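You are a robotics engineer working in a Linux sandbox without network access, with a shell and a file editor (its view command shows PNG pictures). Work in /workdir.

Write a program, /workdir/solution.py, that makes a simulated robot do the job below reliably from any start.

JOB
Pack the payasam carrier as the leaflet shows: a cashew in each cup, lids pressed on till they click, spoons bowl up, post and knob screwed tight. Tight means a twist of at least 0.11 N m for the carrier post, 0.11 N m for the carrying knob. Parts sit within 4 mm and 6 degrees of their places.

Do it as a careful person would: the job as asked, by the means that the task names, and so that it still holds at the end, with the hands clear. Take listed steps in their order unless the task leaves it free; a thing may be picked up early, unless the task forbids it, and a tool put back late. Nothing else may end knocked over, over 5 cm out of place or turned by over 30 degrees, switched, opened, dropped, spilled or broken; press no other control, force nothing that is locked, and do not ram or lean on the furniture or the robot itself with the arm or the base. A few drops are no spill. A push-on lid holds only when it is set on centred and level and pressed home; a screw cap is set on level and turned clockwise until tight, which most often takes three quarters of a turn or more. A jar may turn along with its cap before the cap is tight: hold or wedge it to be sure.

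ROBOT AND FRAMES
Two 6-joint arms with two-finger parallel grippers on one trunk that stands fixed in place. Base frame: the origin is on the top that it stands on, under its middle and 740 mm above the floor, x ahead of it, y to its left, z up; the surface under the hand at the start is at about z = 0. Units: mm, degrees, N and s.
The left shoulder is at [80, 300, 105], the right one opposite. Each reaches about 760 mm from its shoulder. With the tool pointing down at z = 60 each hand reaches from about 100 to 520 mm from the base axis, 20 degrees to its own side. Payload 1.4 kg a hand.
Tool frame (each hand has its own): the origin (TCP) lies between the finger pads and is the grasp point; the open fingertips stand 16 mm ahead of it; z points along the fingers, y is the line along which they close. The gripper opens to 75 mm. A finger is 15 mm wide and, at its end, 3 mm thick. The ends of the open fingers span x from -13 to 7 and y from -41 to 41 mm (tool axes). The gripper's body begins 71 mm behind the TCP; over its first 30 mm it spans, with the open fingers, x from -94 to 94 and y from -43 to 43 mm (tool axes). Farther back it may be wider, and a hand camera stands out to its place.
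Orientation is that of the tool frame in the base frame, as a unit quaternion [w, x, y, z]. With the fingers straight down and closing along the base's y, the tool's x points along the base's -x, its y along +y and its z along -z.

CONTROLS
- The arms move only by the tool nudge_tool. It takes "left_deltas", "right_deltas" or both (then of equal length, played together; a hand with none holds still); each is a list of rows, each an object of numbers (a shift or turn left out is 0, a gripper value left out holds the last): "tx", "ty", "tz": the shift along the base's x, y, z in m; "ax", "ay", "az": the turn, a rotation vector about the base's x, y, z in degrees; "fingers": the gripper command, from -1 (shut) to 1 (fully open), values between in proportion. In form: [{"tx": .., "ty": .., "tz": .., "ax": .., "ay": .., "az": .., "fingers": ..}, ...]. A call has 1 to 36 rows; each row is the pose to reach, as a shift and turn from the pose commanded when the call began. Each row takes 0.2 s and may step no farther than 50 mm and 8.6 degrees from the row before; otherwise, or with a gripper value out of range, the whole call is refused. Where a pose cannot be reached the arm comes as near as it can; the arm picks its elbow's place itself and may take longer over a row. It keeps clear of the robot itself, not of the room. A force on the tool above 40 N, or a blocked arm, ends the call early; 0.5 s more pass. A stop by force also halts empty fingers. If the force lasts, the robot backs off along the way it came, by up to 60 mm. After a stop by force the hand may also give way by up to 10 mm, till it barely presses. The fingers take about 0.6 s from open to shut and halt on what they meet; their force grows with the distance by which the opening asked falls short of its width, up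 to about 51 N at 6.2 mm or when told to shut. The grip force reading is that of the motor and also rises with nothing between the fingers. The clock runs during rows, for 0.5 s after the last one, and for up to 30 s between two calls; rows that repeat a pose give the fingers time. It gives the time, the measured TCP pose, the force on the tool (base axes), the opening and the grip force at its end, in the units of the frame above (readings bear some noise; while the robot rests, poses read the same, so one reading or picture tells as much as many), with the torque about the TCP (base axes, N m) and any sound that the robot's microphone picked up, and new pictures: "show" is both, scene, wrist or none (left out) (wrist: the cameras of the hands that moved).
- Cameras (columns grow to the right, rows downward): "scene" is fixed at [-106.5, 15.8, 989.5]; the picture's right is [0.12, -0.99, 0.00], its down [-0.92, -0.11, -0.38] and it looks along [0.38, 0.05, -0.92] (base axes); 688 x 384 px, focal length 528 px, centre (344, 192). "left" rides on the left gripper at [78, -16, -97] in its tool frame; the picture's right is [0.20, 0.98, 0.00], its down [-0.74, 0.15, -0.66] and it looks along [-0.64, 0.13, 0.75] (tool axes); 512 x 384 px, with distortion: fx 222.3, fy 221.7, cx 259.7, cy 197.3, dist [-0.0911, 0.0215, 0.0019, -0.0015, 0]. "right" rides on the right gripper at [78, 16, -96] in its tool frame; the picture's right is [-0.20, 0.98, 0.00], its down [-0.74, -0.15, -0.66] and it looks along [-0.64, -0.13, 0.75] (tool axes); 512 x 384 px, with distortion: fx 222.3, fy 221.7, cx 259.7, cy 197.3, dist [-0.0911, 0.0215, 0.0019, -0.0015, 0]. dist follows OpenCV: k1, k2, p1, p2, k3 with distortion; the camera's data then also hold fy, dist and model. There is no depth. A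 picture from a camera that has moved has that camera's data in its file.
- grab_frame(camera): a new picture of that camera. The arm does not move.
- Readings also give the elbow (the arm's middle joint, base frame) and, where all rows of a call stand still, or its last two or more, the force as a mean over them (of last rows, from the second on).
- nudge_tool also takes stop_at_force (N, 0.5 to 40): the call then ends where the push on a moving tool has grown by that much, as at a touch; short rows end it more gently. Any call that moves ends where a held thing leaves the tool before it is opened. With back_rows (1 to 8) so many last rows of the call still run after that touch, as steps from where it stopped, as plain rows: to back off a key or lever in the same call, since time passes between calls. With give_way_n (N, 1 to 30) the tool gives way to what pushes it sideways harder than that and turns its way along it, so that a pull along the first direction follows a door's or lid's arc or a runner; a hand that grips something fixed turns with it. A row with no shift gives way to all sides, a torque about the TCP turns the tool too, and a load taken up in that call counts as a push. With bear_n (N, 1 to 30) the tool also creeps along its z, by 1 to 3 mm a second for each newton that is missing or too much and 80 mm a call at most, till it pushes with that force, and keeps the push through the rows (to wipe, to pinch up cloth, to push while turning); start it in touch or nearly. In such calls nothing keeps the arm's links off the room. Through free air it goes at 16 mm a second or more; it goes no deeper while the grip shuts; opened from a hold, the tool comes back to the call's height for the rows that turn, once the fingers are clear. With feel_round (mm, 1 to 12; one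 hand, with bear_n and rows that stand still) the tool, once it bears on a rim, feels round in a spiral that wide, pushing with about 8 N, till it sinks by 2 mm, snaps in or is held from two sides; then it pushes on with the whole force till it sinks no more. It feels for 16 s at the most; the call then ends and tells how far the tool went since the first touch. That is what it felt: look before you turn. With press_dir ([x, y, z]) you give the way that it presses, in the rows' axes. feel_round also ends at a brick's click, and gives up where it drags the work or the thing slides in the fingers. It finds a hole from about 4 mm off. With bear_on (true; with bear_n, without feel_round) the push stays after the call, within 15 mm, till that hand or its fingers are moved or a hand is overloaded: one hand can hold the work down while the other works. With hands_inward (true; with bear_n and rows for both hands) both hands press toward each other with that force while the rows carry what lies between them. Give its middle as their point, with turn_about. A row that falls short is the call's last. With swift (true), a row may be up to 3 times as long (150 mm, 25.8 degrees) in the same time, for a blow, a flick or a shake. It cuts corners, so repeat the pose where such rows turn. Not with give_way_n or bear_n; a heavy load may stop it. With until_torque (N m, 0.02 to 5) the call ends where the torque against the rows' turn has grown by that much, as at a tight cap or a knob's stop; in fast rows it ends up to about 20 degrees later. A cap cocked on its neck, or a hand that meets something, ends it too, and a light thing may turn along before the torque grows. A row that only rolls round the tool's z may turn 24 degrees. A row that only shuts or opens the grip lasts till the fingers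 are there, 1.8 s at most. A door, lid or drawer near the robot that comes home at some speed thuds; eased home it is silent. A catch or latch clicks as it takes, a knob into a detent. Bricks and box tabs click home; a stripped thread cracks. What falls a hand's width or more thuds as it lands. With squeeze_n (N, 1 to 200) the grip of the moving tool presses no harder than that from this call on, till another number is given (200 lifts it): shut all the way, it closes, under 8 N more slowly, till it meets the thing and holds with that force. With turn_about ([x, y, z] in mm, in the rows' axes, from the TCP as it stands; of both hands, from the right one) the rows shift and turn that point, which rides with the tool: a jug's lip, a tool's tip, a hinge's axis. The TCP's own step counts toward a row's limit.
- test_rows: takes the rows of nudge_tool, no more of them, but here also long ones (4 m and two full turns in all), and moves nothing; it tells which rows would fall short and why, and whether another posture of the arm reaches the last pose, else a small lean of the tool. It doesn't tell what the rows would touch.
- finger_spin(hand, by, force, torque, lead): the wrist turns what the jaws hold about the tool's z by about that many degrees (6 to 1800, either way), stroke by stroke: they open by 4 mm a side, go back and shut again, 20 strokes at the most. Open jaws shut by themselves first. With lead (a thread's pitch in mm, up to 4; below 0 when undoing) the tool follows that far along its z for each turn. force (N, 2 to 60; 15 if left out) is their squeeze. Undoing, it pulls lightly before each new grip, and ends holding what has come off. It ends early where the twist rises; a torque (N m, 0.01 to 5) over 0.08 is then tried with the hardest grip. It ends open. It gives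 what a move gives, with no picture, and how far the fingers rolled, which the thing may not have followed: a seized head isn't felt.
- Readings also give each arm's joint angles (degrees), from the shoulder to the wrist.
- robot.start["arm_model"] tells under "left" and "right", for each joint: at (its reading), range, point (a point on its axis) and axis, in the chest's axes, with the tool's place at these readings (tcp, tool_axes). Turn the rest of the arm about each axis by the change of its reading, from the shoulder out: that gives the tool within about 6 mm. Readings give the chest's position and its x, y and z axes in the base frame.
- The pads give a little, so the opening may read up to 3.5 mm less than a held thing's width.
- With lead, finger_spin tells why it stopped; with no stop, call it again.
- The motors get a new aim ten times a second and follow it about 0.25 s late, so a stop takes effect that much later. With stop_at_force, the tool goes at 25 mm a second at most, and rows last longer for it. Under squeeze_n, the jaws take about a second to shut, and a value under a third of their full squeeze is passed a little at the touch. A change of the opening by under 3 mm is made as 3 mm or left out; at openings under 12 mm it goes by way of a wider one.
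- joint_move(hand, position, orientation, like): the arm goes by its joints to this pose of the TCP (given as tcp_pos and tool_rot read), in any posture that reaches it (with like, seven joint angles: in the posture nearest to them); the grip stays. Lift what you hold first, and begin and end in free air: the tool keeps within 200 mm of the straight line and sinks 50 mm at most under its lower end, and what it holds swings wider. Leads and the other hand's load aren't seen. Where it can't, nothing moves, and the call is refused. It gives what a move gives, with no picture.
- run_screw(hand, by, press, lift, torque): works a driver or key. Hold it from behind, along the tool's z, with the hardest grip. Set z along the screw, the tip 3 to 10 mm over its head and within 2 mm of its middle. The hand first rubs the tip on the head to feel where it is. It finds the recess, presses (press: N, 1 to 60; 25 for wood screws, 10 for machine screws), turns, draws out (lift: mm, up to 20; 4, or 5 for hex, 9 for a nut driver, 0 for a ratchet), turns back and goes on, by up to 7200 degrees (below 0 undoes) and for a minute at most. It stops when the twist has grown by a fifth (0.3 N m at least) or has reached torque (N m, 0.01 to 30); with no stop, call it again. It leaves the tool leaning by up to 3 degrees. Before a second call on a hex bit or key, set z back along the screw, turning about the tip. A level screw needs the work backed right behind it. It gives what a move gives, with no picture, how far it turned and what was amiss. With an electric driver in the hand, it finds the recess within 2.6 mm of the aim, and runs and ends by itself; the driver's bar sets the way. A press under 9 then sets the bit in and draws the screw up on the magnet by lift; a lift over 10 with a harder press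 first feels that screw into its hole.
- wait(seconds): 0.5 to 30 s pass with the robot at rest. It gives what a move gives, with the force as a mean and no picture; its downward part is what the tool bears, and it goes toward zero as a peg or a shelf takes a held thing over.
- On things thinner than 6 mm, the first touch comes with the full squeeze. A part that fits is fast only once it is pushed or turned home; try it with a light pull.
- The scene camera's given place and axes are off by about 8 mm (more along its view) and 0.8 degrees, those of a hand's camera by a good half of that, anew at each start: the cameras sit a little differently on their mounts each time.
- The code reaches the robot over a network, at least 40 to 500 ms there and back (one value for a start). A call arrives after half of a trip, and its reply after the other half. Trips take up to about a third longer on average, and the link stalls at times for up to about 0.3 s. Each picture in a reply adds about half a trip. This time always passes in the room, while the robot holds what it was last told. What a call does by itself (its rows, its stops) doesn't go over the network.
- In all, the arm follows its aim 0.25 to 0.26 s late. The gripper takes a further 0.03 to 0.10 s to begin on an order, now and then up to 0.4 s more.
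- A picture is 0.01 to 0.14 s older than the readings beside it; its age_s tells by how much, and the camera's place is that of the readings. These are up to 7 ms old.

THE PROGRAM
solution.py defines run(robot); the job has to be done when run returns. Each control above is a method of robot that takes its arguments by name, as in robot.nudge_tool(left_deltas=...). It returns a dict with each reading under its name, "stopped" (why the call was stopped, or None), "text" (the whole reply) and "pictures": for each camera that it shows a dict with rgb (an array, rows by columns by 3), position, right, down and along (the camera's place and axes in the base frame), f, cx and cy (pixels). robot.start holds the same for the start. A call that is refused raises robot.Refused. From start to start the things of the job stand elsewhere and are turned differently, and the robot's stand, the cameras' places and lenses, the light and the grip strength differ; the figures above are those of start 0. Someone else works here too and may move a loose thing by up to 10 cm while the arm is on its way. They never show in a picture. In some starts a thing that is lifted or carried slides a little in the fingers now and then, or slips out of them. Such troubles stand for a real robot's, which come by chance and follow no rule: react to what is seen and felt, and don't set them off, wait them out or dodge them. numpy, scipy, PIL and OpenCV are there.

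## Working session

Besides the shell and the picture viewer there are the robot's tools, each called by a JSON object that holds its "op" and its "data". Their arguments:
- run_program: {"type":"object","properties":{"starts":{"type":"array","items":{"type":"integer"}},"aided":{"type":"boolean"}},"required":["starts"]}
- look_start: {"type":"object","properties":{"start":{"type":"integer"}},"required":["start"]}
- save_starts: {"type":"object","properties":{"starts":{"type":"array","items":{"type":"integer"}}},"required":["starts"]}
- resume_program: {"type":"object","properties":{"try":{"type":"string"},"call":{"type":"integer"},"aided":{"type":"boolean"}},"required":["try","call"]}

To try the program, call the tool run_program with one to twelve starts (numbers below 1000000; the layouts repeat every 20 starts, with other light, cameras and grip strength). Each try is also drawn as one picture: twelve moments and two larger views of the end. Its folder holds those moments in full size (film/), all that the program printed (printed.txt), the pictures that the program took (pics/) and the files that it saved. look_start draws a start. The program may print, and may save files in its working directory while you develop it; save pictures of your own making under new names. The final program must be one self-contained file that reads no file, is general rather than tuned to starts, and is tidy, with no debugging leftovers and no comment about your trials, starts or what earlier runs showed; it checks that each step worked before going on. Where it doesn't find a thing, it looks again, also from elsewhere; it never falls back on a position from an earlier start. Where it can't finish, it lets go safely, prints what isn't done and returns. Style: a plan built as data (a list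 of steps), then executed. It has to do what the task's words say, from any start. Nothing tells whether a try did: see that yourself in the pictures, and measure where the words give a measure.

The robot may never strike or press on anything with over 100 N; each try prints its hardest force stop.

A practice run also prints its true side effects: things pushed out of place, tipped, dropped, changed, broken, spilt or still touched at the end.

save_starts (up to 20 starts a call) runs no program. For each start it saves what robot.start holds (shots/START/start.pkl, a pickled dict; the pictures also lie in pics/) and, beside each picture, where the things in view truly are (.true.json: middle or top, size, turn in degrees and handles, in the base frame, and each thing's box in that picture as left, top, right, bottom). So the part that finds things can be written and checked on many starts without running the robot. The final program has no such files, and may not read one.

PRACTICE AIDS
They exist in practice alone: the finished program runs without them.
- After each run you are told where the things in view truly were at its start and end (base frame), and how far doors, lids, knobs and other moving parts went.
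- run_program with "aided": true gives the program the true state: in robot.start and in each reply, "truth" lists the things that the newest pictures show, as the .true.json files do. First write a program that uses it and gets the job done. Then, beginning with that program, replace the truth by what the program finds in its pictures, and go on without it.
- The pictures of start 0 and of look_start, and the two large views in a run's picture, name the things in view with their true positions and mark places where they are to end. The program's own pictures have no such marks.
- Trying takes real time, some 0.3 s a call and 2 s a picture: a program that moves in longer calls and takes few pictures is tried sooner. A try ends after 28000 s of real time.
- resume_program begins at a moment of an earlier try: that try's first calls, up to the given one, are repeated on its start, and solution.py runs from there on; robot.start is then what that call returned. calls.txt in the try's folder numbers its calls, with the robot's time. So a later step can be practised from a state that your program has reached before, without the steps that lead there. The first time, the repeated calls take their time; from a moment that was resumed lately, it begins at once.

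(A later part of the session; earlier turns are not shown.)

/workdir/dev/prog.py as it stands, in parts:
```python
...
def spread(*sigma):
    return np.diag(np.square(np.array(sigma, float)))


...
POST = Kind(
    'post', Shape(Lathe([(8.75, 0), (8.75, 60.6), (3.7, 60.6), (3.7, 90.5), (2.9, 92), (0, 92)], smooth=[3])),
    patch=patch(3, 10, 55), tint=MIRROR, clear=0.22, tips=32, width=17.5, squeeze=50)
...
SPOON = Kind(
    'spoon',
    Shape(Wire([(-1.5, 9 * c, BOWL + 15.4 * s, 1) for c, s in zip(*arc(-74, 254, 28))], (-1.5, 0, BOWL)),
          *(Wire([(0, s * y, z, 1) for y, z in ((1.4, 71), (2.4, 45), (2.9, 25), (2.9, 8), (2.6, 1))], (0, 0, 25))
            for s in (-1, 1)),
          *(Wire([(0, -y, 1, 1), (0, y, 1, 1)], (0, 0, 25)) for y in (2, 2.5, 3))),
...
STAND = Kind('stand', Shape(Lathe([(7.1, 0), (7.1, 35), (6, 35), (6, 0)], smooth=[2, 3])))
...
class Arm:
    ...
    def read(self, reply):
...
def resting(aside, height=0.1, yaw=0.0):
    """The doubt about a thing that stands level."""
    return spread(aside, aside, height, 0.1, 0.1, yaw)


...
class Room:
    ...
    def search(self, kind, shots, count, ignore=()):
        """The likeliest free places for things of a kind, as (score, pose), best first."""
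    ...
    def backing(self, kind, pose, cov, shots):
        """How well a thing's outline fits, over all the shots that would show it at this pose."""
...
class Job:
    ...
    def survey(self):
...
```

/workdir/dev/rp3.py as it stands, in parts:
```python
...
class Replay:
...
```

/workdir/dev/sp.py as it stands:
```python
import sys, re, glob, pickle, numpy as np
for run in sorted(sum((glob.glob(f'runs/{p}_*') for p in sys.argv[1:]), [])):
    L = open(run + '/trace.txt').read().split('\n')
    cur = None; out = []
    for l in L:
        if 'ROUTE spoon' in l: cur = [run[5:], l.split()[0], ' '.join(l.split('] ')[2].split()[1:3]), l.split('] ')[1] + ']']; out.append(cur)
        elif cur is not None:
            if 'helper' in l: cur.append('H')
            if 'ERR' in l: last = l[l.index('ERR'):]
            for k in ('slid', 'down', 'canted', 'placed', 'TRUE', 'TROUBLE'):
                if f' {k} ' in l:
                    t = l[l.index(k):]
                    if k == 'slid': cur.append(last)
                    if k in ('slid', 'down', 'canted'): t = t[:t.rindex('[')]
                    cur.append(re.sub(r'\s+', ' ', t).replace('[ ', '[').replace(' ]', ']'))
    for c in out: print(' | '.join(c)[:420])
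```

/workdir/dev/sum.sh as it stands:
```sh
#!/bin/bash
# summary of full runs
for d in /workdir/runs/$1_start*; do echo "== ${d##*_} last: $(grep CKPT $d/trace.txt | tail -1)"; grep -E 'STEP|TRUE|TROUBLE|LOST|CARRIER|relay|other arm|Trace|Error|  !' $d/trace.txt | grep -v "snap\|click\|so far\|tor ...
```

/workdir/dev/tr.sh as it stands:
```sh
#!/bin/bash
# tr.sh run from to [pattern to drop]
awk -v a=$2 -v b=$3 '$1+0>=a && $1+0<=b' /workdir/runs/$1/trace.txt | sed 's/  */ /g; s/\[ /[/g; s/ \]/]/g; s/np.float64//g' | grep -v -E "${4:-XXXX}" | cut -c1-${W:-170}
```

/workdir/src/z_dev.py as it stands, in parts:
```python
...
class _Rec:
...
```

View /workdir/runs/044_start209/film.png

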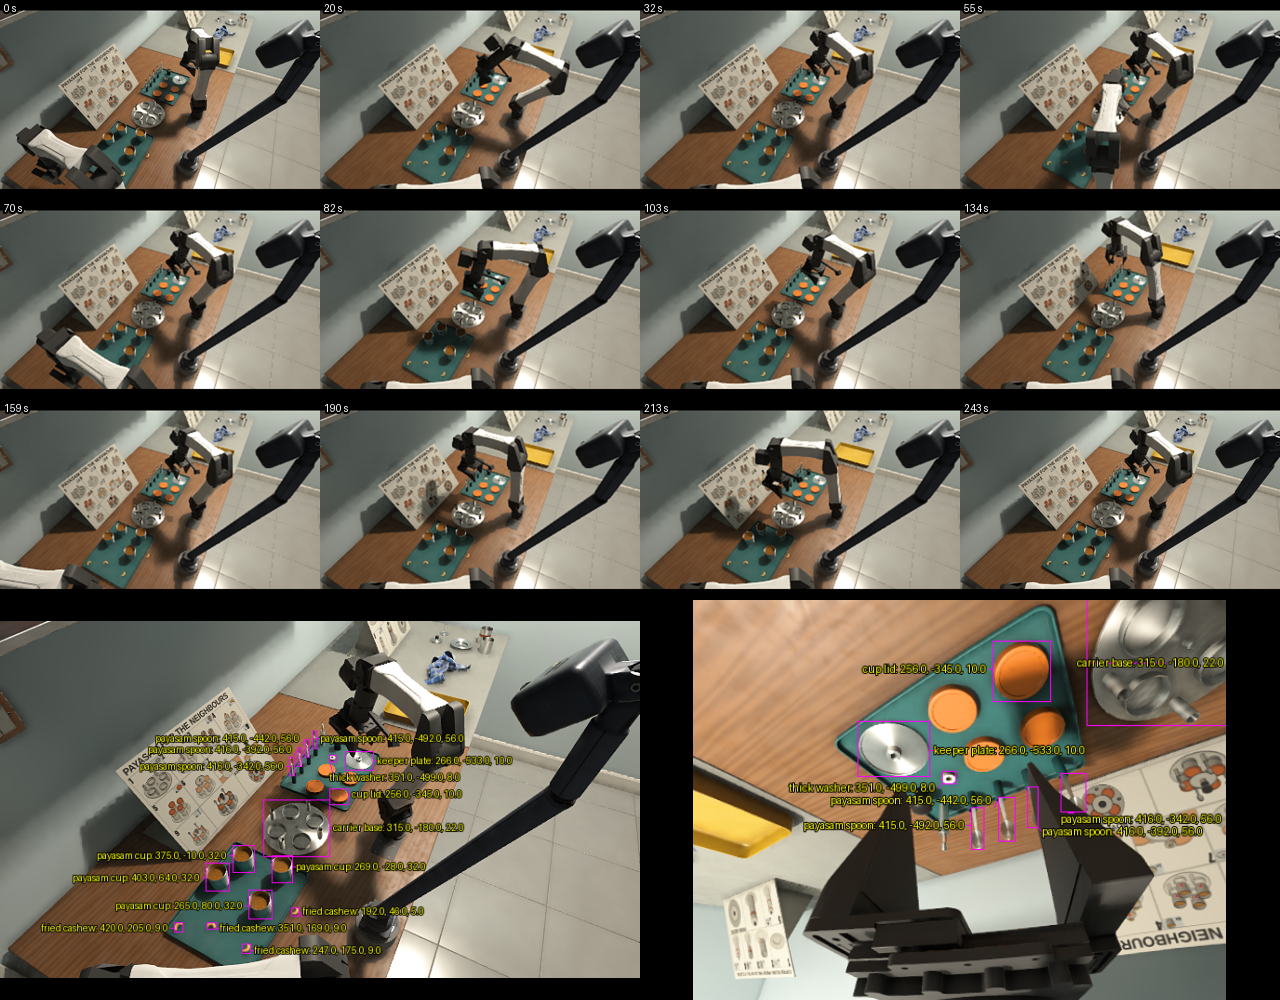

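View /workdir/runs/044_start230/film.png

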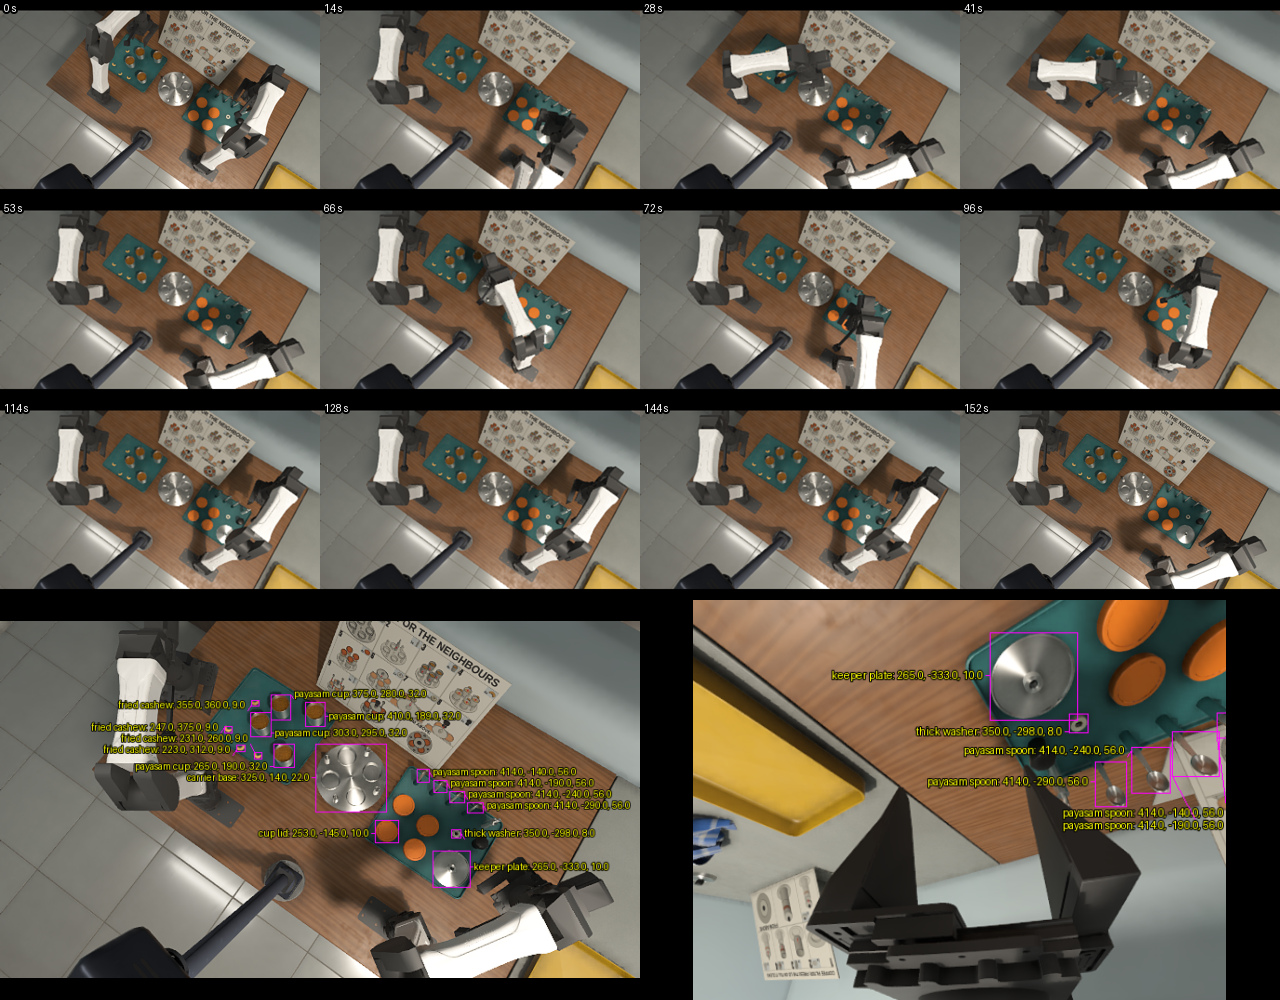

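```bash
cd /workdir && cat dev/rp3.py; ls dev; ls runs | sed 's/_start.*//' | uniq -c | tr '\n' ' '; du -sh runs; df -h . | tail -1; W=200 dev/tr.sh 044_start99 60 125 'reach|look|settle' | grep -v "cup\|lid\|cashew"
```

```text
"""replay a run from a checkpoint: exec this, then job = replay(RUN, n, end); finish(job) raises End"""
import sys, os, glob, pickle
os.makedirs('/tmp/rp', exist_ok=True); os.chdir('/tmp/rp')
exec(open(os.environ.get('PROG', '/workdir/dev/prog.py')).read() + open('/workdir/src/z_dev.py').read())
np.set_printoptions(suppress=True, linewidth=200)
class End(BaseException): pass
class Replay:
    Refused = KeyError
    def __init__(s, run, n, end, base=0):
        s.d = f'/workdir/runs/{run}'; s.start, s.log = pickle.load(open(s.d + '/log.pkl', 'rb')); s.i = n - base; s.end = end - base
        s.k = sum(l[0] == 'grab_frame' for l in s.log[:s.i]) - 1
        s.files = sorted((f for f in glob.glob(s.d + '/pics/*.png') if '/000_' not in f), key=lambda f: int(f.split('/')[-1].split('_')[0]))
    def __getattr__(s, name):
        if name.startswith('_'): raise AttributeError(name)
        def call(**kw):
            if s.i >= min(s.end, len(s.log)): raise End
            n, k, rep = s.log[s.i]; s.i += 1
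            if n != name: print('DIVERGED', s.i, n, name); raise End
            if n == 'grab_frame':
                s.k += 1; c = kw['camera']; p = dict(rep['pictures'][c]); s.file = s.files[s.k]; p['rgb'] = cv2.imread(s.file)[:, :, ::-1].copy(); s.pic = p; return {**rep, 'pictures': {c: p}}
            return rep
        return call
def replay(run, n, end):
    global REC, RP
    RP = Replay(run, n, end); REC = _Rec(RP); return resume(run, n)
def ckpts(run): return {l.split(' ', 2)[2].strip(): int(l.split()[0]) for l in open(f'/workdir/runs/{run}/trace.txt') if ' CKPT ' in l}
def _draw(*a): pass
def ckpt(*a): pass
def say(*a): pass
MN.pkl
ba1.pkl
ba1.py
ba2.pkl
ba2.py
base0.py
cl.py
crop.py
e40.py
e41.py
e42.py
e43.py
ed.py
fing1.py
fing2.py
fing3.pkl
fing3.py
fr2.py
fric.py
jl.py
kfit.py
kin.py
ld.py
mont.py
ov.py
prog.py
prog027.py
prog035.py
prog039.py
prog040.py
prog043.py
rp.py
rp2.py
rp3.py
rz.py
sp.py
sp.sh
sum.sh
t1.py
t10.py
t11.py
t12.py
t13.py
t2.py
t20.py
t21.py
t22.py
t23.py
t24.py
t25.py
t26.py
t27.py
t28.py
t29.py
t3.py
t30.py
t31.py
t32.py
t4.py
t40.py
t41.py
t42.py
t43.py
t44.py
t45.py
t46.py
t5.py
t6.py
t7.py
t8.py
t9.py
tr.sh
vis0.py
x1.py
x10.py
x2.py
x3.py
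x4.py
x5.py
x6.py
x7.py
x8.py
x9.py
      1 002       1 003       2 004       1 005       1 006       4 007       3 008       3 009       1 010       1 011       1 012       2 013       2 014       1 015       1 016       1 017       1 018       1 019       1 020       1 021       4 022       6 023       4 024       3 025       3 026       8 027       1 028       1 029       1 030       1 031       1 032       1 033       1 034       6 035       1 036       1 037       1 038       6 039       6 040       6 041       6 042       6 043       6 044 8.2G	runs
/dev/vda        252G  9.8G   72G  13% /
69 NOTICED plate [265. -430. 4.] 0.29 0.5
69 NOTICED knob [356. -454. 4.] 0.22 0.32
69 NOTICED washer [194. -308. 0.] 0.31 0.51
69 NOTICED post [410. -448. 4.] 0.18 0.34
69 NOTICED spoon [408. -334. 4.] 0.22 0.44
69 NOTICED spoon [408. -290. 4.] 0.19 0.43
69 NOTICED spoon [412. -390. 4.] 0.18 0.41
69 NOTICED spoon [404. -236. 4.] 0.17 0.35
75 NOTICED spoon [414. -388. 4.] 0.22 0.42
75 NOTICED spoon [414. -338. 4.] 0.24 0.4
75 NOTICED spoon [404. -440. 4.] 0.18 0.42
75 NOTICED spoon [402. -288. 4.] 0.17 0.37
75 CKPT survey
75 STEP 0 post screwed on the stud
75 ROUTE post [404. -457. 4.] [311. -78. 12.] 3.3 right 5.0 -80 40.0 [-0. 0. 0.] direct
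77 TROUBLE the post is not where it was
80 LOST post [404. -457. 4.]
86 NOTICED post [410. -448. 4.] 0.17 0.46
86 ROUTE post [410. -448. 4.] [311. -78. 12.] 2.3 right 0.0 -30 40.0 [-0. 0. 0.] direct
100 width 16.8
103 helper [150] 122
116 first [-0.7 0.2 1.7] 0.4 [4.7 2.9 6.6]
118 seen [0.3 -0.6 0.3] 0.2
122 placed [1. -0.6 -1.1] 1.2 0.32
122 SWING right 5.0 141 -29
```

```bash
cd /workdir && dev/sum.sh 044 | cut -c1-1500; python3 dev/sp.py 044
```

```text
== start209 last: 124 CKPT after 0 False
 |0 <78 TROUBLE the post is not where it was> <81 LOST post [500. 432. 0.]> <104 TROUBLE no arm can bring a post there> <106 TROUBLE no arm can bring a post there> <108 TROUBLE no arm can bring a post there> <110 TROUBLE no arm can bring a post there> <112 TROUBLE no arm can bring a post there> <114 TROUBLE no arm can bring a post there> <116 TROUBLE no arm can bring a post there> <118 TROUBLE no 
arm can bring a post there> <120 TROUBLE no arm can bring a post there> <122 TROUBLE no arm can bring a post there> <124 TROUBLE no arm can bring a post there>
== start221 last: 1389 CKPT after 19 True
 |0 |1 <236 TROUBLE something is in the right hand's way> <242 TROUBLE the cup is not where it was> <245 LOST cup [320. 252. 4.]> |2 |3 |4 |5 |6 |7 |8 |9 T230.9/t0/y3 |10 |11 {623 left hand out of reach, approached as far as the} T112.0/t0/y-30 |12 T79.3/t0/y-30 |13 |14 |15 |16 T3.1/t3/y-4 |17 <1096 TROUBLE the spoon does not sit right> |18 <1143 LOST spoon [407. -190. 5.]> <1194 TROUBLE the spoon
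 does not sit right> {1212 right hand out of reach, approached as far as th} |19 <1287 TROUBLE the spoon does not sit right> <1346 TROUBLE the spoon does not sit right> T3.1/t2/y2
== start225 last: 1189 CKPT after 19 True
 |0 {92 left hand out of reach, approached as far as the} |1 |2 |3 |4 GUARD GUARD |5 |6 |7 |8 {470 heard: thud | stopped in row 23 (left hand): the} <470 TROUBLE the left arm was stopped: stopped in row 23 (left hand): the held thing left the tool; the commanded pose is now the measured one> <475 LOST cashew [273. 81. 0.]> |9 T224.4/t0/y34 |10 T160.4/t0/y34 |11 |12 <679 TROUBLE something is under 
the left hand's fingers> {700 left hand out of reach, approached as far as the} |13 |14 {792 left hand out of reach, approached as far as the} |15 |16 T3.0/t3/y-1 |17 relay T3.0/t2/y-2 |18 T2.0/t2/y5 |19 T3.0/t1/y0
== start230 last: 101 CKPT after 0 False
 |0 <77 TROUBLE there is no room for the fingers at the post> <81 TROUBLE no arm can bring a post there> <83 TROUBLE no arm can bring a post there> <85 TROUBLE no arm can bring a post there> <87 TROUBLE no arm can bring a post there> <89 TROUBLE no arm can bring a post there> <91 TROUBLE no arm can bring a post there> <93 TROUBLE no arm can bring a post there> <95 TROUBLE no arm can bring a post t
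here> <97 TROUBLE no arm can bring a post there> <99 TROUBLE no arm can bring a post there> <101 TROUBLE no arm can bring a post there>
== start236 last: 1260 CKPT after 19 True
 |0 {91 left hand out of reach, approached as far as the} |1 <214 TROUBLE the cup is not where it was> <217 LOST cup [258. 326. 4.]> |2 |3 |4 {345 right hand out of reach, approached as far as th} |5 |6 |7 |8 <498 LOST cashew [142. 424. -0.]> |9 {556 left hand out of reach, approached as far as the} |10 T81.7/t0/y7 |11 {695 left hand out of reach, approached as far as the} |12 T80.5/t0/y-12 |13 {8
33 left hand out of reach, approached as far as the} |14 |15 |16 T3.0/t2/y-5 |17 {1138 left hand out of reach, approached as far as the} T3.7/t4/y1 |18 {1181 left hand out of reach, approached as far as the} T3.0/t1/y-2 |19 T3.3/t2/y-2
== start99 last: 1369 CKPT after 19 True
 |0 <77 TROUBLE the post is not where it was> <80 LOST post [404. -457. 4.]> |1 |2 {286 right hand out of reach, approached as far as th} |3 {331 right hand out of reach, approached as far as th} |4 |5 |6 |7 |8 |9 |10 T160.5/t0/y0 |11 T205.4/t0/y0 |12 |13 |14 <782 TROUBLE something is under the right hand's fingers> <800 TROUBLE something is under the right hand's fingers> |15 |16 <1058 LOST spoon
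 [401. -445. 4.]> T3.0/t1/y0 |17 <1161 TROUBLE the spoon does not sit right> |18 T3.2/t2/y-2 |19 <1272 TROUBLE there is no room for the fingers at the spoon> <1325 TROUBLE the spoon does not sit right>
044_start221 | 988 | right 15.0 | [391. -30.   7.] | H | ERR[-1.  1. -2.] 1/0 | slid [3.5 -0.5 4.2] 1.3  | down [3.7 -0.7 0.] [0.8 -1.1 87.6]  | canted [8.8 0.6 0.1] [4.9 -0.7 87.6]  | placed [1.6 -0.4 0.] [5.9 -0.5] 3.2 0.34 | TRUE spoon [3.1 0.1] 59.0 tilt 3 yaw -4
044_start221 | 1039 | right 20.0 | [317.  51.   7.] | H | ERR[ 0.  0. -2.] 1/0 | slid [4.7 0.3 3.7] 1.8  | down [5.1 0.6 -0.] [1.9 0.3 87.5]  | canted [6.9 0.7 -0.3] [3.7 -0.2 87.2]  | placed [4.4 -1.3 -0.1] [-10.6 0.4] 9.6 0.37 | placed [2.7 0.1 -0.1] [-10. -0.5] 8.0 0.41 | placed [2.6 0.3 -0.1] [-10.1 -0.2] 8.0 0.36 | placed [2.8 0.2 -0.1] [-10.1 -0.1] 8.1 0.48 | TROUBLE the spoon does not sit right
044_start221 | 1098 | left 10.0 | [317.  51.   7.] | H | ERR[ 1.  0. -3.] 0/0 | slid [4.4 -0.9 3.3] 1.8  | down [4.9 -0.4 -0.7] [1.6 -0.6 86.9]  | canted [8. 0.2 -1.1] [4.2 0.2 86.4]  | placed [2.4 0.3 0.] [3.5 0.1] 1.2 0.32 | TRUE spoon [1.9 -0.9] 59.0 tilt 0 yaw 0
044_start221 | 1150 | right 15.0 | [236. -23.   8.] | H | ERR[ 1.  0. -0.] 1/0 | slid [4.6 1.1 3.5] 1.8  | down [6.2 0.9 0.8] [2.4 0.3 88.3]  | canted [7.8 0.4 0.5] [3.9 -0.2 88.1]  | placed [-1.7 -0.7 -0.1] [6. 0.7] 5.6 0.51 | placed [-3. 0.5 -0.1] [6.3 0.1] 6.5 0.29 | placed [-2.9 -0.1 -0.2] [6.2 0.2] 6.4 0.34 | placed [-2.7 -0.3 -0.2] [7.3 0.] 7.0 0.38 | TROUBLE the spoon does not sit right
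044_start221 | 1196 | left 15.0 | [236. -23.   8.] | H | ERR[ 2.  1. -1.] 3/2 | slid [4.8 -0.4 2.8] 1.7  | down [5.1 -0.4 0.9] [1.6 -0.5 88.4]  | canted [7.6 0.1 0.7] [3.7 0.2 88.2]  | placed [1.2 -0.3 0.] [2.8 0.9] 1.8 0.49 | TRUE spoon [1.9 -1.1] 59.0 tilt 0 yaw 2
044_start221 | 1236 | right 15.0 | [ 310. -105.    7.] | H | ERR[ 1. -0. -1.] 2/1 | slid [4.3 0.2 3.2] 1.7  | down [5. 0.4 0.3] [1.5 0.2 87.9]  | canted [8.1 0.5 0.3] [4.1 -0.1 87.8]  | placed [5.5 -0.8 -0.] [-9. -0.3] 9.1 0.3 | placed [5.5 -0.8 -0.] [-9. -0.3] 9.1 0.19 | placed [5.3 -0.6 0.] [-9.1 -0.2] 9.0 0.39 | placed [1.7 0.4 0.] [-10. -0.3] 7.2 0.38 | TROUBLE the spoon does not sit right
044_start221 | 1289 | right 10.0 | [ 310. -105.    7.] | H | ERR[ 2. -0. -0.] 2/2 | slid [3.6 0.5 2.9] 1.4  | down [4.9 0.1 0.4] [1.5 -0.4 87.9]  | canted [7.6 0.8 0.2] [3.6 0.1 87.7]  | placed [7.2 0.9 -0.] [-7.9 -1.9] 9.5 0.29 | placed [7. 0.8 -0.] [-7.8 -1.7] 9.4 0.31 | placed [7.2 0.6 -0.] [-8.1 -1.3] 9.7 0.41 | placed [2.8 0.7 -0.] [-9.5 0.] 7.6 0.3 | TROUBLE the spoon does not sit right
044_start221 | 1348 | left 30.0 | [ 310. -105.    7.] | H | ERR[ 2.  0. -2.] 1/3 | slid [4.8 0.1 3.3] 2.1  | down [5.1 0.4 0.6] [1.1 0.2 88.2]  | canted [7.5 0. -0.2] [3.7 0.3 87.3]  | placed [1.8 -0.8 -0.] [4.1 0.6] 2.3 0.41 | TRUE spoon [3.1 -0.1] 59.0 tilt 2 yaw 2
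044_start225 | 992 | left 35.0 | [392. 121.   7.] | H | ERR[ 1.  0. -1.] 0/0 | slid [6.1 -0.8 4.5] 1.9  | down [6.5 -1.3 0.7] [3.4 -1. 88.2]  | canted [8.8 -0.4 0.7] [5. -0.2 88.2]  | placed [3.1 2.2 -0.1] [4.1 -1.7] 2.4 0.43 | TRUE spoon [3. 0.] 59.0 tilt 3 yaw -1
044_start225 | 1029 | right 20.0 | [314.  42.   7.] | H | ERR[ 0. -1. -1.] 2/0 | slid [4.6 -0.6 3.5] 1.7  | down [5.2 -0.5 0.5] [2. -0.7 88.]  | canted [7.4 0.1 0.3] [3.9 -0.5 87.8] 
044_start225 | 1070 | left 10.0 | [314. 199.   7.] | H | ERR[ 0.  0. -1.] 1/0 | slid [6.3 0.3 5.1] 1.9  | down [6.4 0.1 0.8] [3.2 -0.3 88.3]  | canted [8. 0.3 1.] [4.5 0. 88.5]  | placed [1.3 -0.2 0.] [5.2 0.6] 2.8 0.52 | TRUE spoon [3. 0.] 59.0 tilt 2 yaw -2
044_start225 | 1107 | right 35.0 | [236. 120.   7.] | ERR[ 1.  0. -2.] 1/0 | slid [4.8 0.2 3.3] 1.7  | down [7.8 1.5 -0.6] [3.9 1. 86.9]  | canted [7.8 1.5 -0.6] [3.9 1. 86.9]  | placed [-0.2 0.2 0.] [4.3 0.2] 3.1 0.45 | TRUE spoon [2. 0.] 59.0 tilt 2 yaw 5
044_start225 | 1148 | right 20.0 | [314.  43.   7.] | H | ERR[ 1. -0. -0.] 1/1 | slid [6.2 0.1 3.8] 1.8  | down [6.7 0.7 0.5] [3.4 0.1 88.]  | canted [7.7 0.7 0.4] [3.9 -0.6 87.9]  | placed [0.4 0.2 -0.] [4.1 -1.] 2.6 0.46 | TRUE spoon [3. 0.] 59.0 tilt 1 yaw 0
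044_start236 | 1070 | right 20.0 | [351.  27.   6.] | H | ERR[ 1. -0. -2.] 0/1 | slid [3.5 0.4 3.5] 1.3  | down [4.2 0.2 0.1] [0.7 -0.3 87.7]  | canted [7.2 1.2 -0.2] [3.9 -0.5 87.3]  | placed [3.6 -1.1 -0.] [1.2 1.4] 1.9 0.67 | TRUE spoon [3. 0.3] 59.0 tilt 2 yaw -5
044_start236 | 1119 | right 30.0 | [270. 102.   7.] | H | ERR[ 0. -0. -1.] 1/2 | slid [5.6 -0.7 5.] 1.9  | down [5.7 -0.9 0.4] [1.8 -0.7 87.9]  | canted [8.2 -0.4 0.1] [4.2 -0.5 87.7]  | placed [0.4 0.5 0.] [4.5 -0.5] 3.4 0.47 | TRUE spoon [3.7 0.] 59.0 tilt 4 yaw 1
044_start236 | 1166 | right 20.0 | [195.  21.   8.] | H | ERR[0. 0. 2.] 1/1 | slid [3.3 0.5 3.3] 1.1  | down [4.8 0.8 0.7] [1.2 0.1 88.2]  | canted [6.2 1.5 0.7] [3.7 -0.1 88.3]  | placed [4.9 0. 0.] [2.7 -0.4] 0.8 0.39 | TRUE spoon [3. -0.3] 59.0 tilt 1 yaw -2
044_start236 | 1213 | right 20.0 | [276. -54.   7.] | H | ERR[ 1. -0. -0.] 1/3 | slid [4.3 -0.6 4.7] 1.7  | down [4.5 -0.5 1.] [0.6 -0.6 88.5]  | canted [7.8 0.5 0.9] [3.6 -0.8 88.3]  | placed [1.6 0.4 0.] [4.4 -0.3] 2.6 0.4 | TRUE spoon [3.3 -0.] 59.0 tilt 2 yaw -2
044_start99 | 1064 | right 15.0 | [391. -79.   6.] | H | ERR[ 3. -2. -3.] 1/3 | slid [3.3 -0.8 4.] 1.2  | down [4.7 -0.4 0.] [0.2 -0.1 87.5]  | canted [9.1 -0.7 -0.3] [3.8 -0.5 87.2]  | placed [2. -0.8 -0.] [3.4 0.3] 1.9 0.54 | TRUE spoon [3. 0.] 59.0 tilt 1 yaw 0
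044_start99 | 1112 | right 20.0 | [313.  -0.   8.] | H | ERR[ 2. -2. -3.] 3/2 | slid [3.6 -0.3 4.6] 1.4  | down [3.9 -0.5 -0.7] [0.2 -0.2 86.8]  | canted [9.1 0. -0.5] [4.6 -0.8 86.9]  | placed [0.1 0.1 -0.1] [-9.1 -0.2] 5.1 0.49 | placed [-0. 0.7 -0.1] [-8.1 -2.1] 4.9 0.28 | placed [0.1 0.4 -0.2] [-8.3 -1.3] 4.8 0.25 | placed [7.6 -0.6 -0.2] [-8.6 -0.] 9.7 0.44 | TROUBLE the spoon does not sit right
044_start99 | 1163 | left 20.0 | [313.  -0.   8.] | H | ERR[ 3. -1. -2.] 2/1 | slid [4.5 -0.1 3.7] 2.0  | down [4.5 -0.2 -0.7] [0.3 0.4 86.8]  | canted [8.7 -0.2 -0.6] [4.3 0.8 86.9]  | placed [1.5 0.4 -0.] [3.5 -0.] 2.4 0.45 | TRUE spoon [2. 0.] 59.0 tilt 0 yaw 1
044_start99 | 1209 | right 20.0 | [235. -78.   9.] | H | ERR[ 1. -0. -1.] 1/0 | slid [4.5 0.4 3.8] 1.5  | down [6.6 1.4 0.4] [2.1 1.5 87.9]  | canted [8.2 1.1 -0.] [3.8 0.9 87.4]  | placed [4.4 -0.7 -0.1] [3.5 0.1] 0.4 0.32 | TRUE spoon [3. 1.] 59.0 tilt 2 yaw -2
044_start99 | 1270 | right 10.0 | [ 313. -157.    7.] | TROUBLE there is no room for the fingers at the spoon
044_start99 | 1274 | right 25.0 | [ 312. -157.    7.] | H | ERR[ 0. -1. -2.] 0/0 | slid [4.2 -0. 3.6] 1.6  | down [4.3 -0.5 0.6] [0.3 -0. 88.1]  | canted [9.2 0.5 0.5] [4.3 -0.3 87.9]  | placed [-1.1 0.2 0.] [6. -0.6] 5.7 0.4 | placed [-0.6 0.1 0.] [6. -0.6] 5.3 0.29 | placed [-0.6 0.1 0.] [6.1 -0.7] 5.4 0.33 | placed [-0.6 0.1 0.] [6.1 -0.6] 5.4 0.3 | TROUBLE the spoon does not sit right
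044_start99 | 1327 | right 10.0 | [ 312. -157.    7.] | H | ERR[ 2. -1. -1.] 1/0 | slid [5.1 -0. 4.9] 1.8  | down [5.6 0.2 0.9] [1.3 0.4 88.4]  | canted [8.1 0.4 0.7] [3.7 -0.4 88.2]  | placed [0.6 0.1 0.] [3.5 -0.9] 3.0 0.43 | TRUE spoon [2. 0.] 59.0 tilt 1 yaw 0
```

```bash
cd /workdir && W=210 dev/tr.sh 044_start225 462 515 'settle|reach' ; cat > dev/sv.py <<'E'
"""replay surveys; cache (room, sweep shots, close shots, truth)"""
exec(open('/workdir/dev/rp3.py').read())
def truths(log):
    t = {}
    for n, kw, r in log[:80]:
        for x in r.get('truth') or []:
            t.setdefault((x['name'], round(x['centre'][0] / 8), round(x['centre'][1] / 8)), x)
    return list(t.values())
class Stop(BaseException): pass
def survey_of(run):
    global REC, RP
    RP = Replay(run, 0, 999); REC = _Rec(RP); job = Job(REC); got = {}
    sweep, surround = job.sweep, job.surround
    def sw(*a): s = sweep(*a); got.setdefault('sweep', []).extend(s); return s
    def su(*a): got['close'] = surround(*a); raise Stop
    job.sweep, job.surround = sw, su
    try: job.survey()
    except Stop: pass
    return job, got['sweep'], got['close'], truths(RP.log)
E
cat > dev/t50.py <<'E'
exec(open('/workdir/dev/sv.py').read())
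for run in sys.argv[1:]:
    job, sweep, close, T = survey_of(run); room = job.room
    room.bodies = [b for b in room.bodies if b.kind not in (SPOON, STAND, POST)]
    ups = [(t['name'].split()[-1], np.array(t['centre'])) for t in T if 'spoon' in t['name'] or 'post' in t['name']]
    print('==', run, [(n, c[:2].tolist()) for n, c in ups if n == 'post'])
    for label, shots in (('sweep', sweep), ('both', sweep + close)):
        for kind in (POST, SPOON):
            for score, pose in room.search(kind, shots, 6):
                n, c = min(ups, key=lambda u: norm((u[1] - pose[:3, 3])[:2])); d = (pose[:3, 3] - c)[:2]
                bp = room.backing(POST, pose, resting(3.5, .2), shots); bs = room.backing(SPOON, pose, spread(4, 3, .5, 2, 3, 1), shots)
                print(f'  {label} {kind.name:5} {pose[:2,3].round()} score {score:.2f} post {bp:.2f} spoon {bs:.2f}', f'{n} {d.round()}' if norm(d) < 25 else '-')
E
export OMP_NUM_THREADS=1; (python3 dev/t50.py 044_start209 > /tmp/a.txt 2>&1 &  python3 dev/t50.py 044_start230 > /tmp/b.txt 2>&1; wait); cat /tmp/a.txt /tmp/b.txt
```

```text
464 look l [-0.3 -0. 0.2] carrier:0.52/0.1
469 look l [0.9 -0. 0.1] carrier:0.54/0.2 cashew:0.52/0.7>[1.3 -0. 1.1 -2.7 -2. -6.] ERR[-1. 0. -3.] 1/4
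469 width 13.9
470 ! heard: thud | stopped in row 23 (left hand): the held thing left the tool; the commanded pose is now the measured one ['heard']
470 TROUBLE the left arm was stopped: stopped in row 23 (left hand): the held thing left the tool; the commanded pose is now the measured one
475 LOST cashew [273. 81. 0.]
477 look l [-0. -0.5 -0.4] carrier:0.36/0.6 cashew:0.24/1.0
479 look l [0.3 -0.1 -0.5] carrier:0.39/0.6
481 look l [-0. 0.4 0.2] carrier:0.39/0.6 cashew:0.22/0.9
481 NOTICED cashew [182. 82. 0.] 0.28 0.36
481 ROUTE cashew [182. 82. 0.] [274. 81. 48.] 0.1 right 10.0 70 130.0 [-0. 0. 0.] direct
484 look r [0.6 0.1 0.1] carrier:0.53/0.3 cashew:0.55/1.0>[0.6 0.5 -0. -0. 0. -4.4]
489 look r [0.1 0.5 0.4] carrier:0.51/0.3 cashew:0.64/1.0
493 look r [-0. -0.7 -0.5] carrier:0.55/0.3
498 look r [0.3 0.2 0.1] carrier:0.50/0.3 cashew:0.50/0.5>[1.4 -0.4 0.9 -4.4 5.8 -6.4] ERR[2. 0. -3.] 1/7
498 width 15.1
500 look r [0.4 -1.4 -3.2] carrier:0.41/0.5 cashew:0.36/0.7>[-0.2 0.1 -0.1 -1.7 -3.4 3.5] ERR[2. 0. -2.] 1/6
502 look r [-0.3 0.9 2.] carrier:0.41/0.5 cashew:0.47/0.7>[-0.1 0.1 0. -0.6 -0.9 -0.] ERR[2. 1. -3.] 1/6
505 look r [-0.2 -0.1 0.5] carrier:0.43/0.5 cashew:0.40/0.7 ERR[2. 0. -2.] 0/6
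505 seen [1.3 -1.2 6.9] 6.2
509 look r [0.3 -0. 0.7] carrier:0.42/0.5 cashew:0.53/1.0>[-1. -1.4 -1. -2.5 -0.3 4.1] cashew:0.24/0.9
509 placed [0.4 -2.7 -1.] 2.5 0.53
509 TRUE cashew [-3.9 -0.8] 52.0 tilt 0 yaw -35
509 CKPT after 8 True
509 STEP 9 lid pressed on cup 1
509 ROUTE lid [337. -129. 4.] [353. 161. 54.] 0.4 left 15.0 -90 20.0 [-0. -0. 0.] direct
512 look l [-1.1 -0.2 0.2] lid:0.68/1.0 stand:0.21/1.0
== 044_start209 []
  sweep post  [ 406. -550.] score 0.18 post 0.28 spoon 0.41 -
  sweep post  [500. 432.] score 0.14 post 0.34 spoon 0.20 -
  sweep post  [520. 464.] score 0.13 post 0.26 spoon 0.21 -
  sweep post  [364. 440.] score 0.12 post 0.21 spoon 0.15 -
  sweep post  [ 446. -562.] score 0.11 post 0.00 spoon 0.00 -
  sweep post  [170. 444.] score 0.11 post 0.09 spoon 0.07 -
  sweep spoon [ 404. -550.] score 0.23 post 0.30 spoon 0.38 -
  sweep spoon [ 402. -490.] score 0.21 post 0.17 spoon 0.48 spoon [-13.   2.]
  sweep spoon [ 412. -442.] score 0.20 post 0.18 spoon 0.44 spoon [-3.  0.]
  sweep spoon [ 404. -338.] score 0.17 post 0.16 spoon 0.49 spoon [-12.   4.]
  sweep spoon [ 404. -388.] score 0.14 post 0.13 spoon 0.35 spoon [-12.   4.]
  sweep spoon [ 282. -318.] score 0.06 post 0.12 spoon 0.16 -
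  both post  [ 410. -552.] score 0.20 post 0.41 spoon 0.44 -
  both post  [500. 432.] score 0.14 post 0.34 spoon 0.20 -
  both post  [520. 464.] score 0.13 post 0.26 spoon 0.21 -
  both post  [364. 440.] score 0.12 post 0.21 spoon 0.15 -
  both post  [170. 444.] score 0.11 post 0.09 spoon 0.07 -
  both post  [458. 430.] score 0.11 post 0.22 spoon 0.26 -
  both spoon [ 402. -550.] score 0.22 post 0.41 spoon 0.45 -
  both spoon [ 402. -490.] score 0.21 post 0.19 spoon 0.42 spoon [-13.   2.]
  both spoon [ 402. -440.] score 0.18 post 0.16 spoon 0.37 spoon [-13.   2.]
  both spoon [ 412. -342.] score 0.15 post 0.17 spoon 0.44 spoon [-4.  0.]
  both spoon [ 412. -392.] score 0.13 post 0.14 spoon 0.37 spoon [-4.  0.]
  both spoon [ 282. -318.] score 0.06 post 0.12 spoon 0.15 -
== 044_start230 []
  sweep post  [ 408. -350.] score 0.26 post 0.33 spoon 0.42 -
  sweep post  [ 476. -162.] score 0.12 post 0.18 spoon 0.34 -
  sweep post  [508. 240.] score 0.10 post 0.11 spoon 0.21 -
  sweep post  [ 512. -170.] score 0.10 post 0.18 spoon 0.26 -
  sweep post  [ 504. -128.] score 0.09 post 0.11 spoon 0.13 -
  sweep post  [510. 202.] score 0.09 post 0.16 spoon 0.21 -
  sweep spoon [ 402. -348.] score 0.24 post 0.30 spoon 0.39 -
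  sweep spoon [ 402. -188.] score 0.19 post 0.15 spoon 0.38 spoon [-12.   2.]
  sweep spoon [ 412. -290.] score 0.19 post 0.17 spoon 0.43 spoon [-2.  0.]
  sweep spoon [ 412. -240.] score 0.16 post 0.15 spoon 0.33 spoon [-2.  0.]
  sweep spoon [ 400. -138.] score 0.15 post 0.17 spoon 0.35 spoon [-14.   2.]
  sweep spoon [232. 182.] score 0.08 post 0.10 spoon 0.22 -
  both post  [ 410. -350.] score 0.27 post 0.38 spoon 0.37 -
  both post  [ 518. -168.] score 0.11 post 0.15 spoon 0.24 -
  both post  [ 498. -130.] score 0.10 post 0.10 spoon 0.15 -
  both post  [508. 240.] score 0.10 post 0.11 spoon 0.21 -
  both post  [ 474. -164.] score 0.10 post 0.15 spoon 0.29 -
  both post  [482. -48.] score 0.09 post 0.10 spoon 0.20 -
  both spoon [ 402. -346.] score 0.23 post 0.36 spoon 0.39 -
  both spoon [ 412. -290.] score 0.19 post 0.20 spoon 0.43 spoon [-2.  0.]
  both spoon [ 410. -240.] score 0.17 post 0.19 spoon 0.42 spoon [-4.  0.]
  both spoon [ 400. -188.] score 0.17 post 0.16 spoon 0.36 spoon [-14.   2.]
  both spoon [ 410. -140.] score 0.17 post 0.16 spoon 0.40 spoon [-4.  0.]
  both spoon [232. 182.] score 0.08 post 0.10 spoon 0.22 -
```

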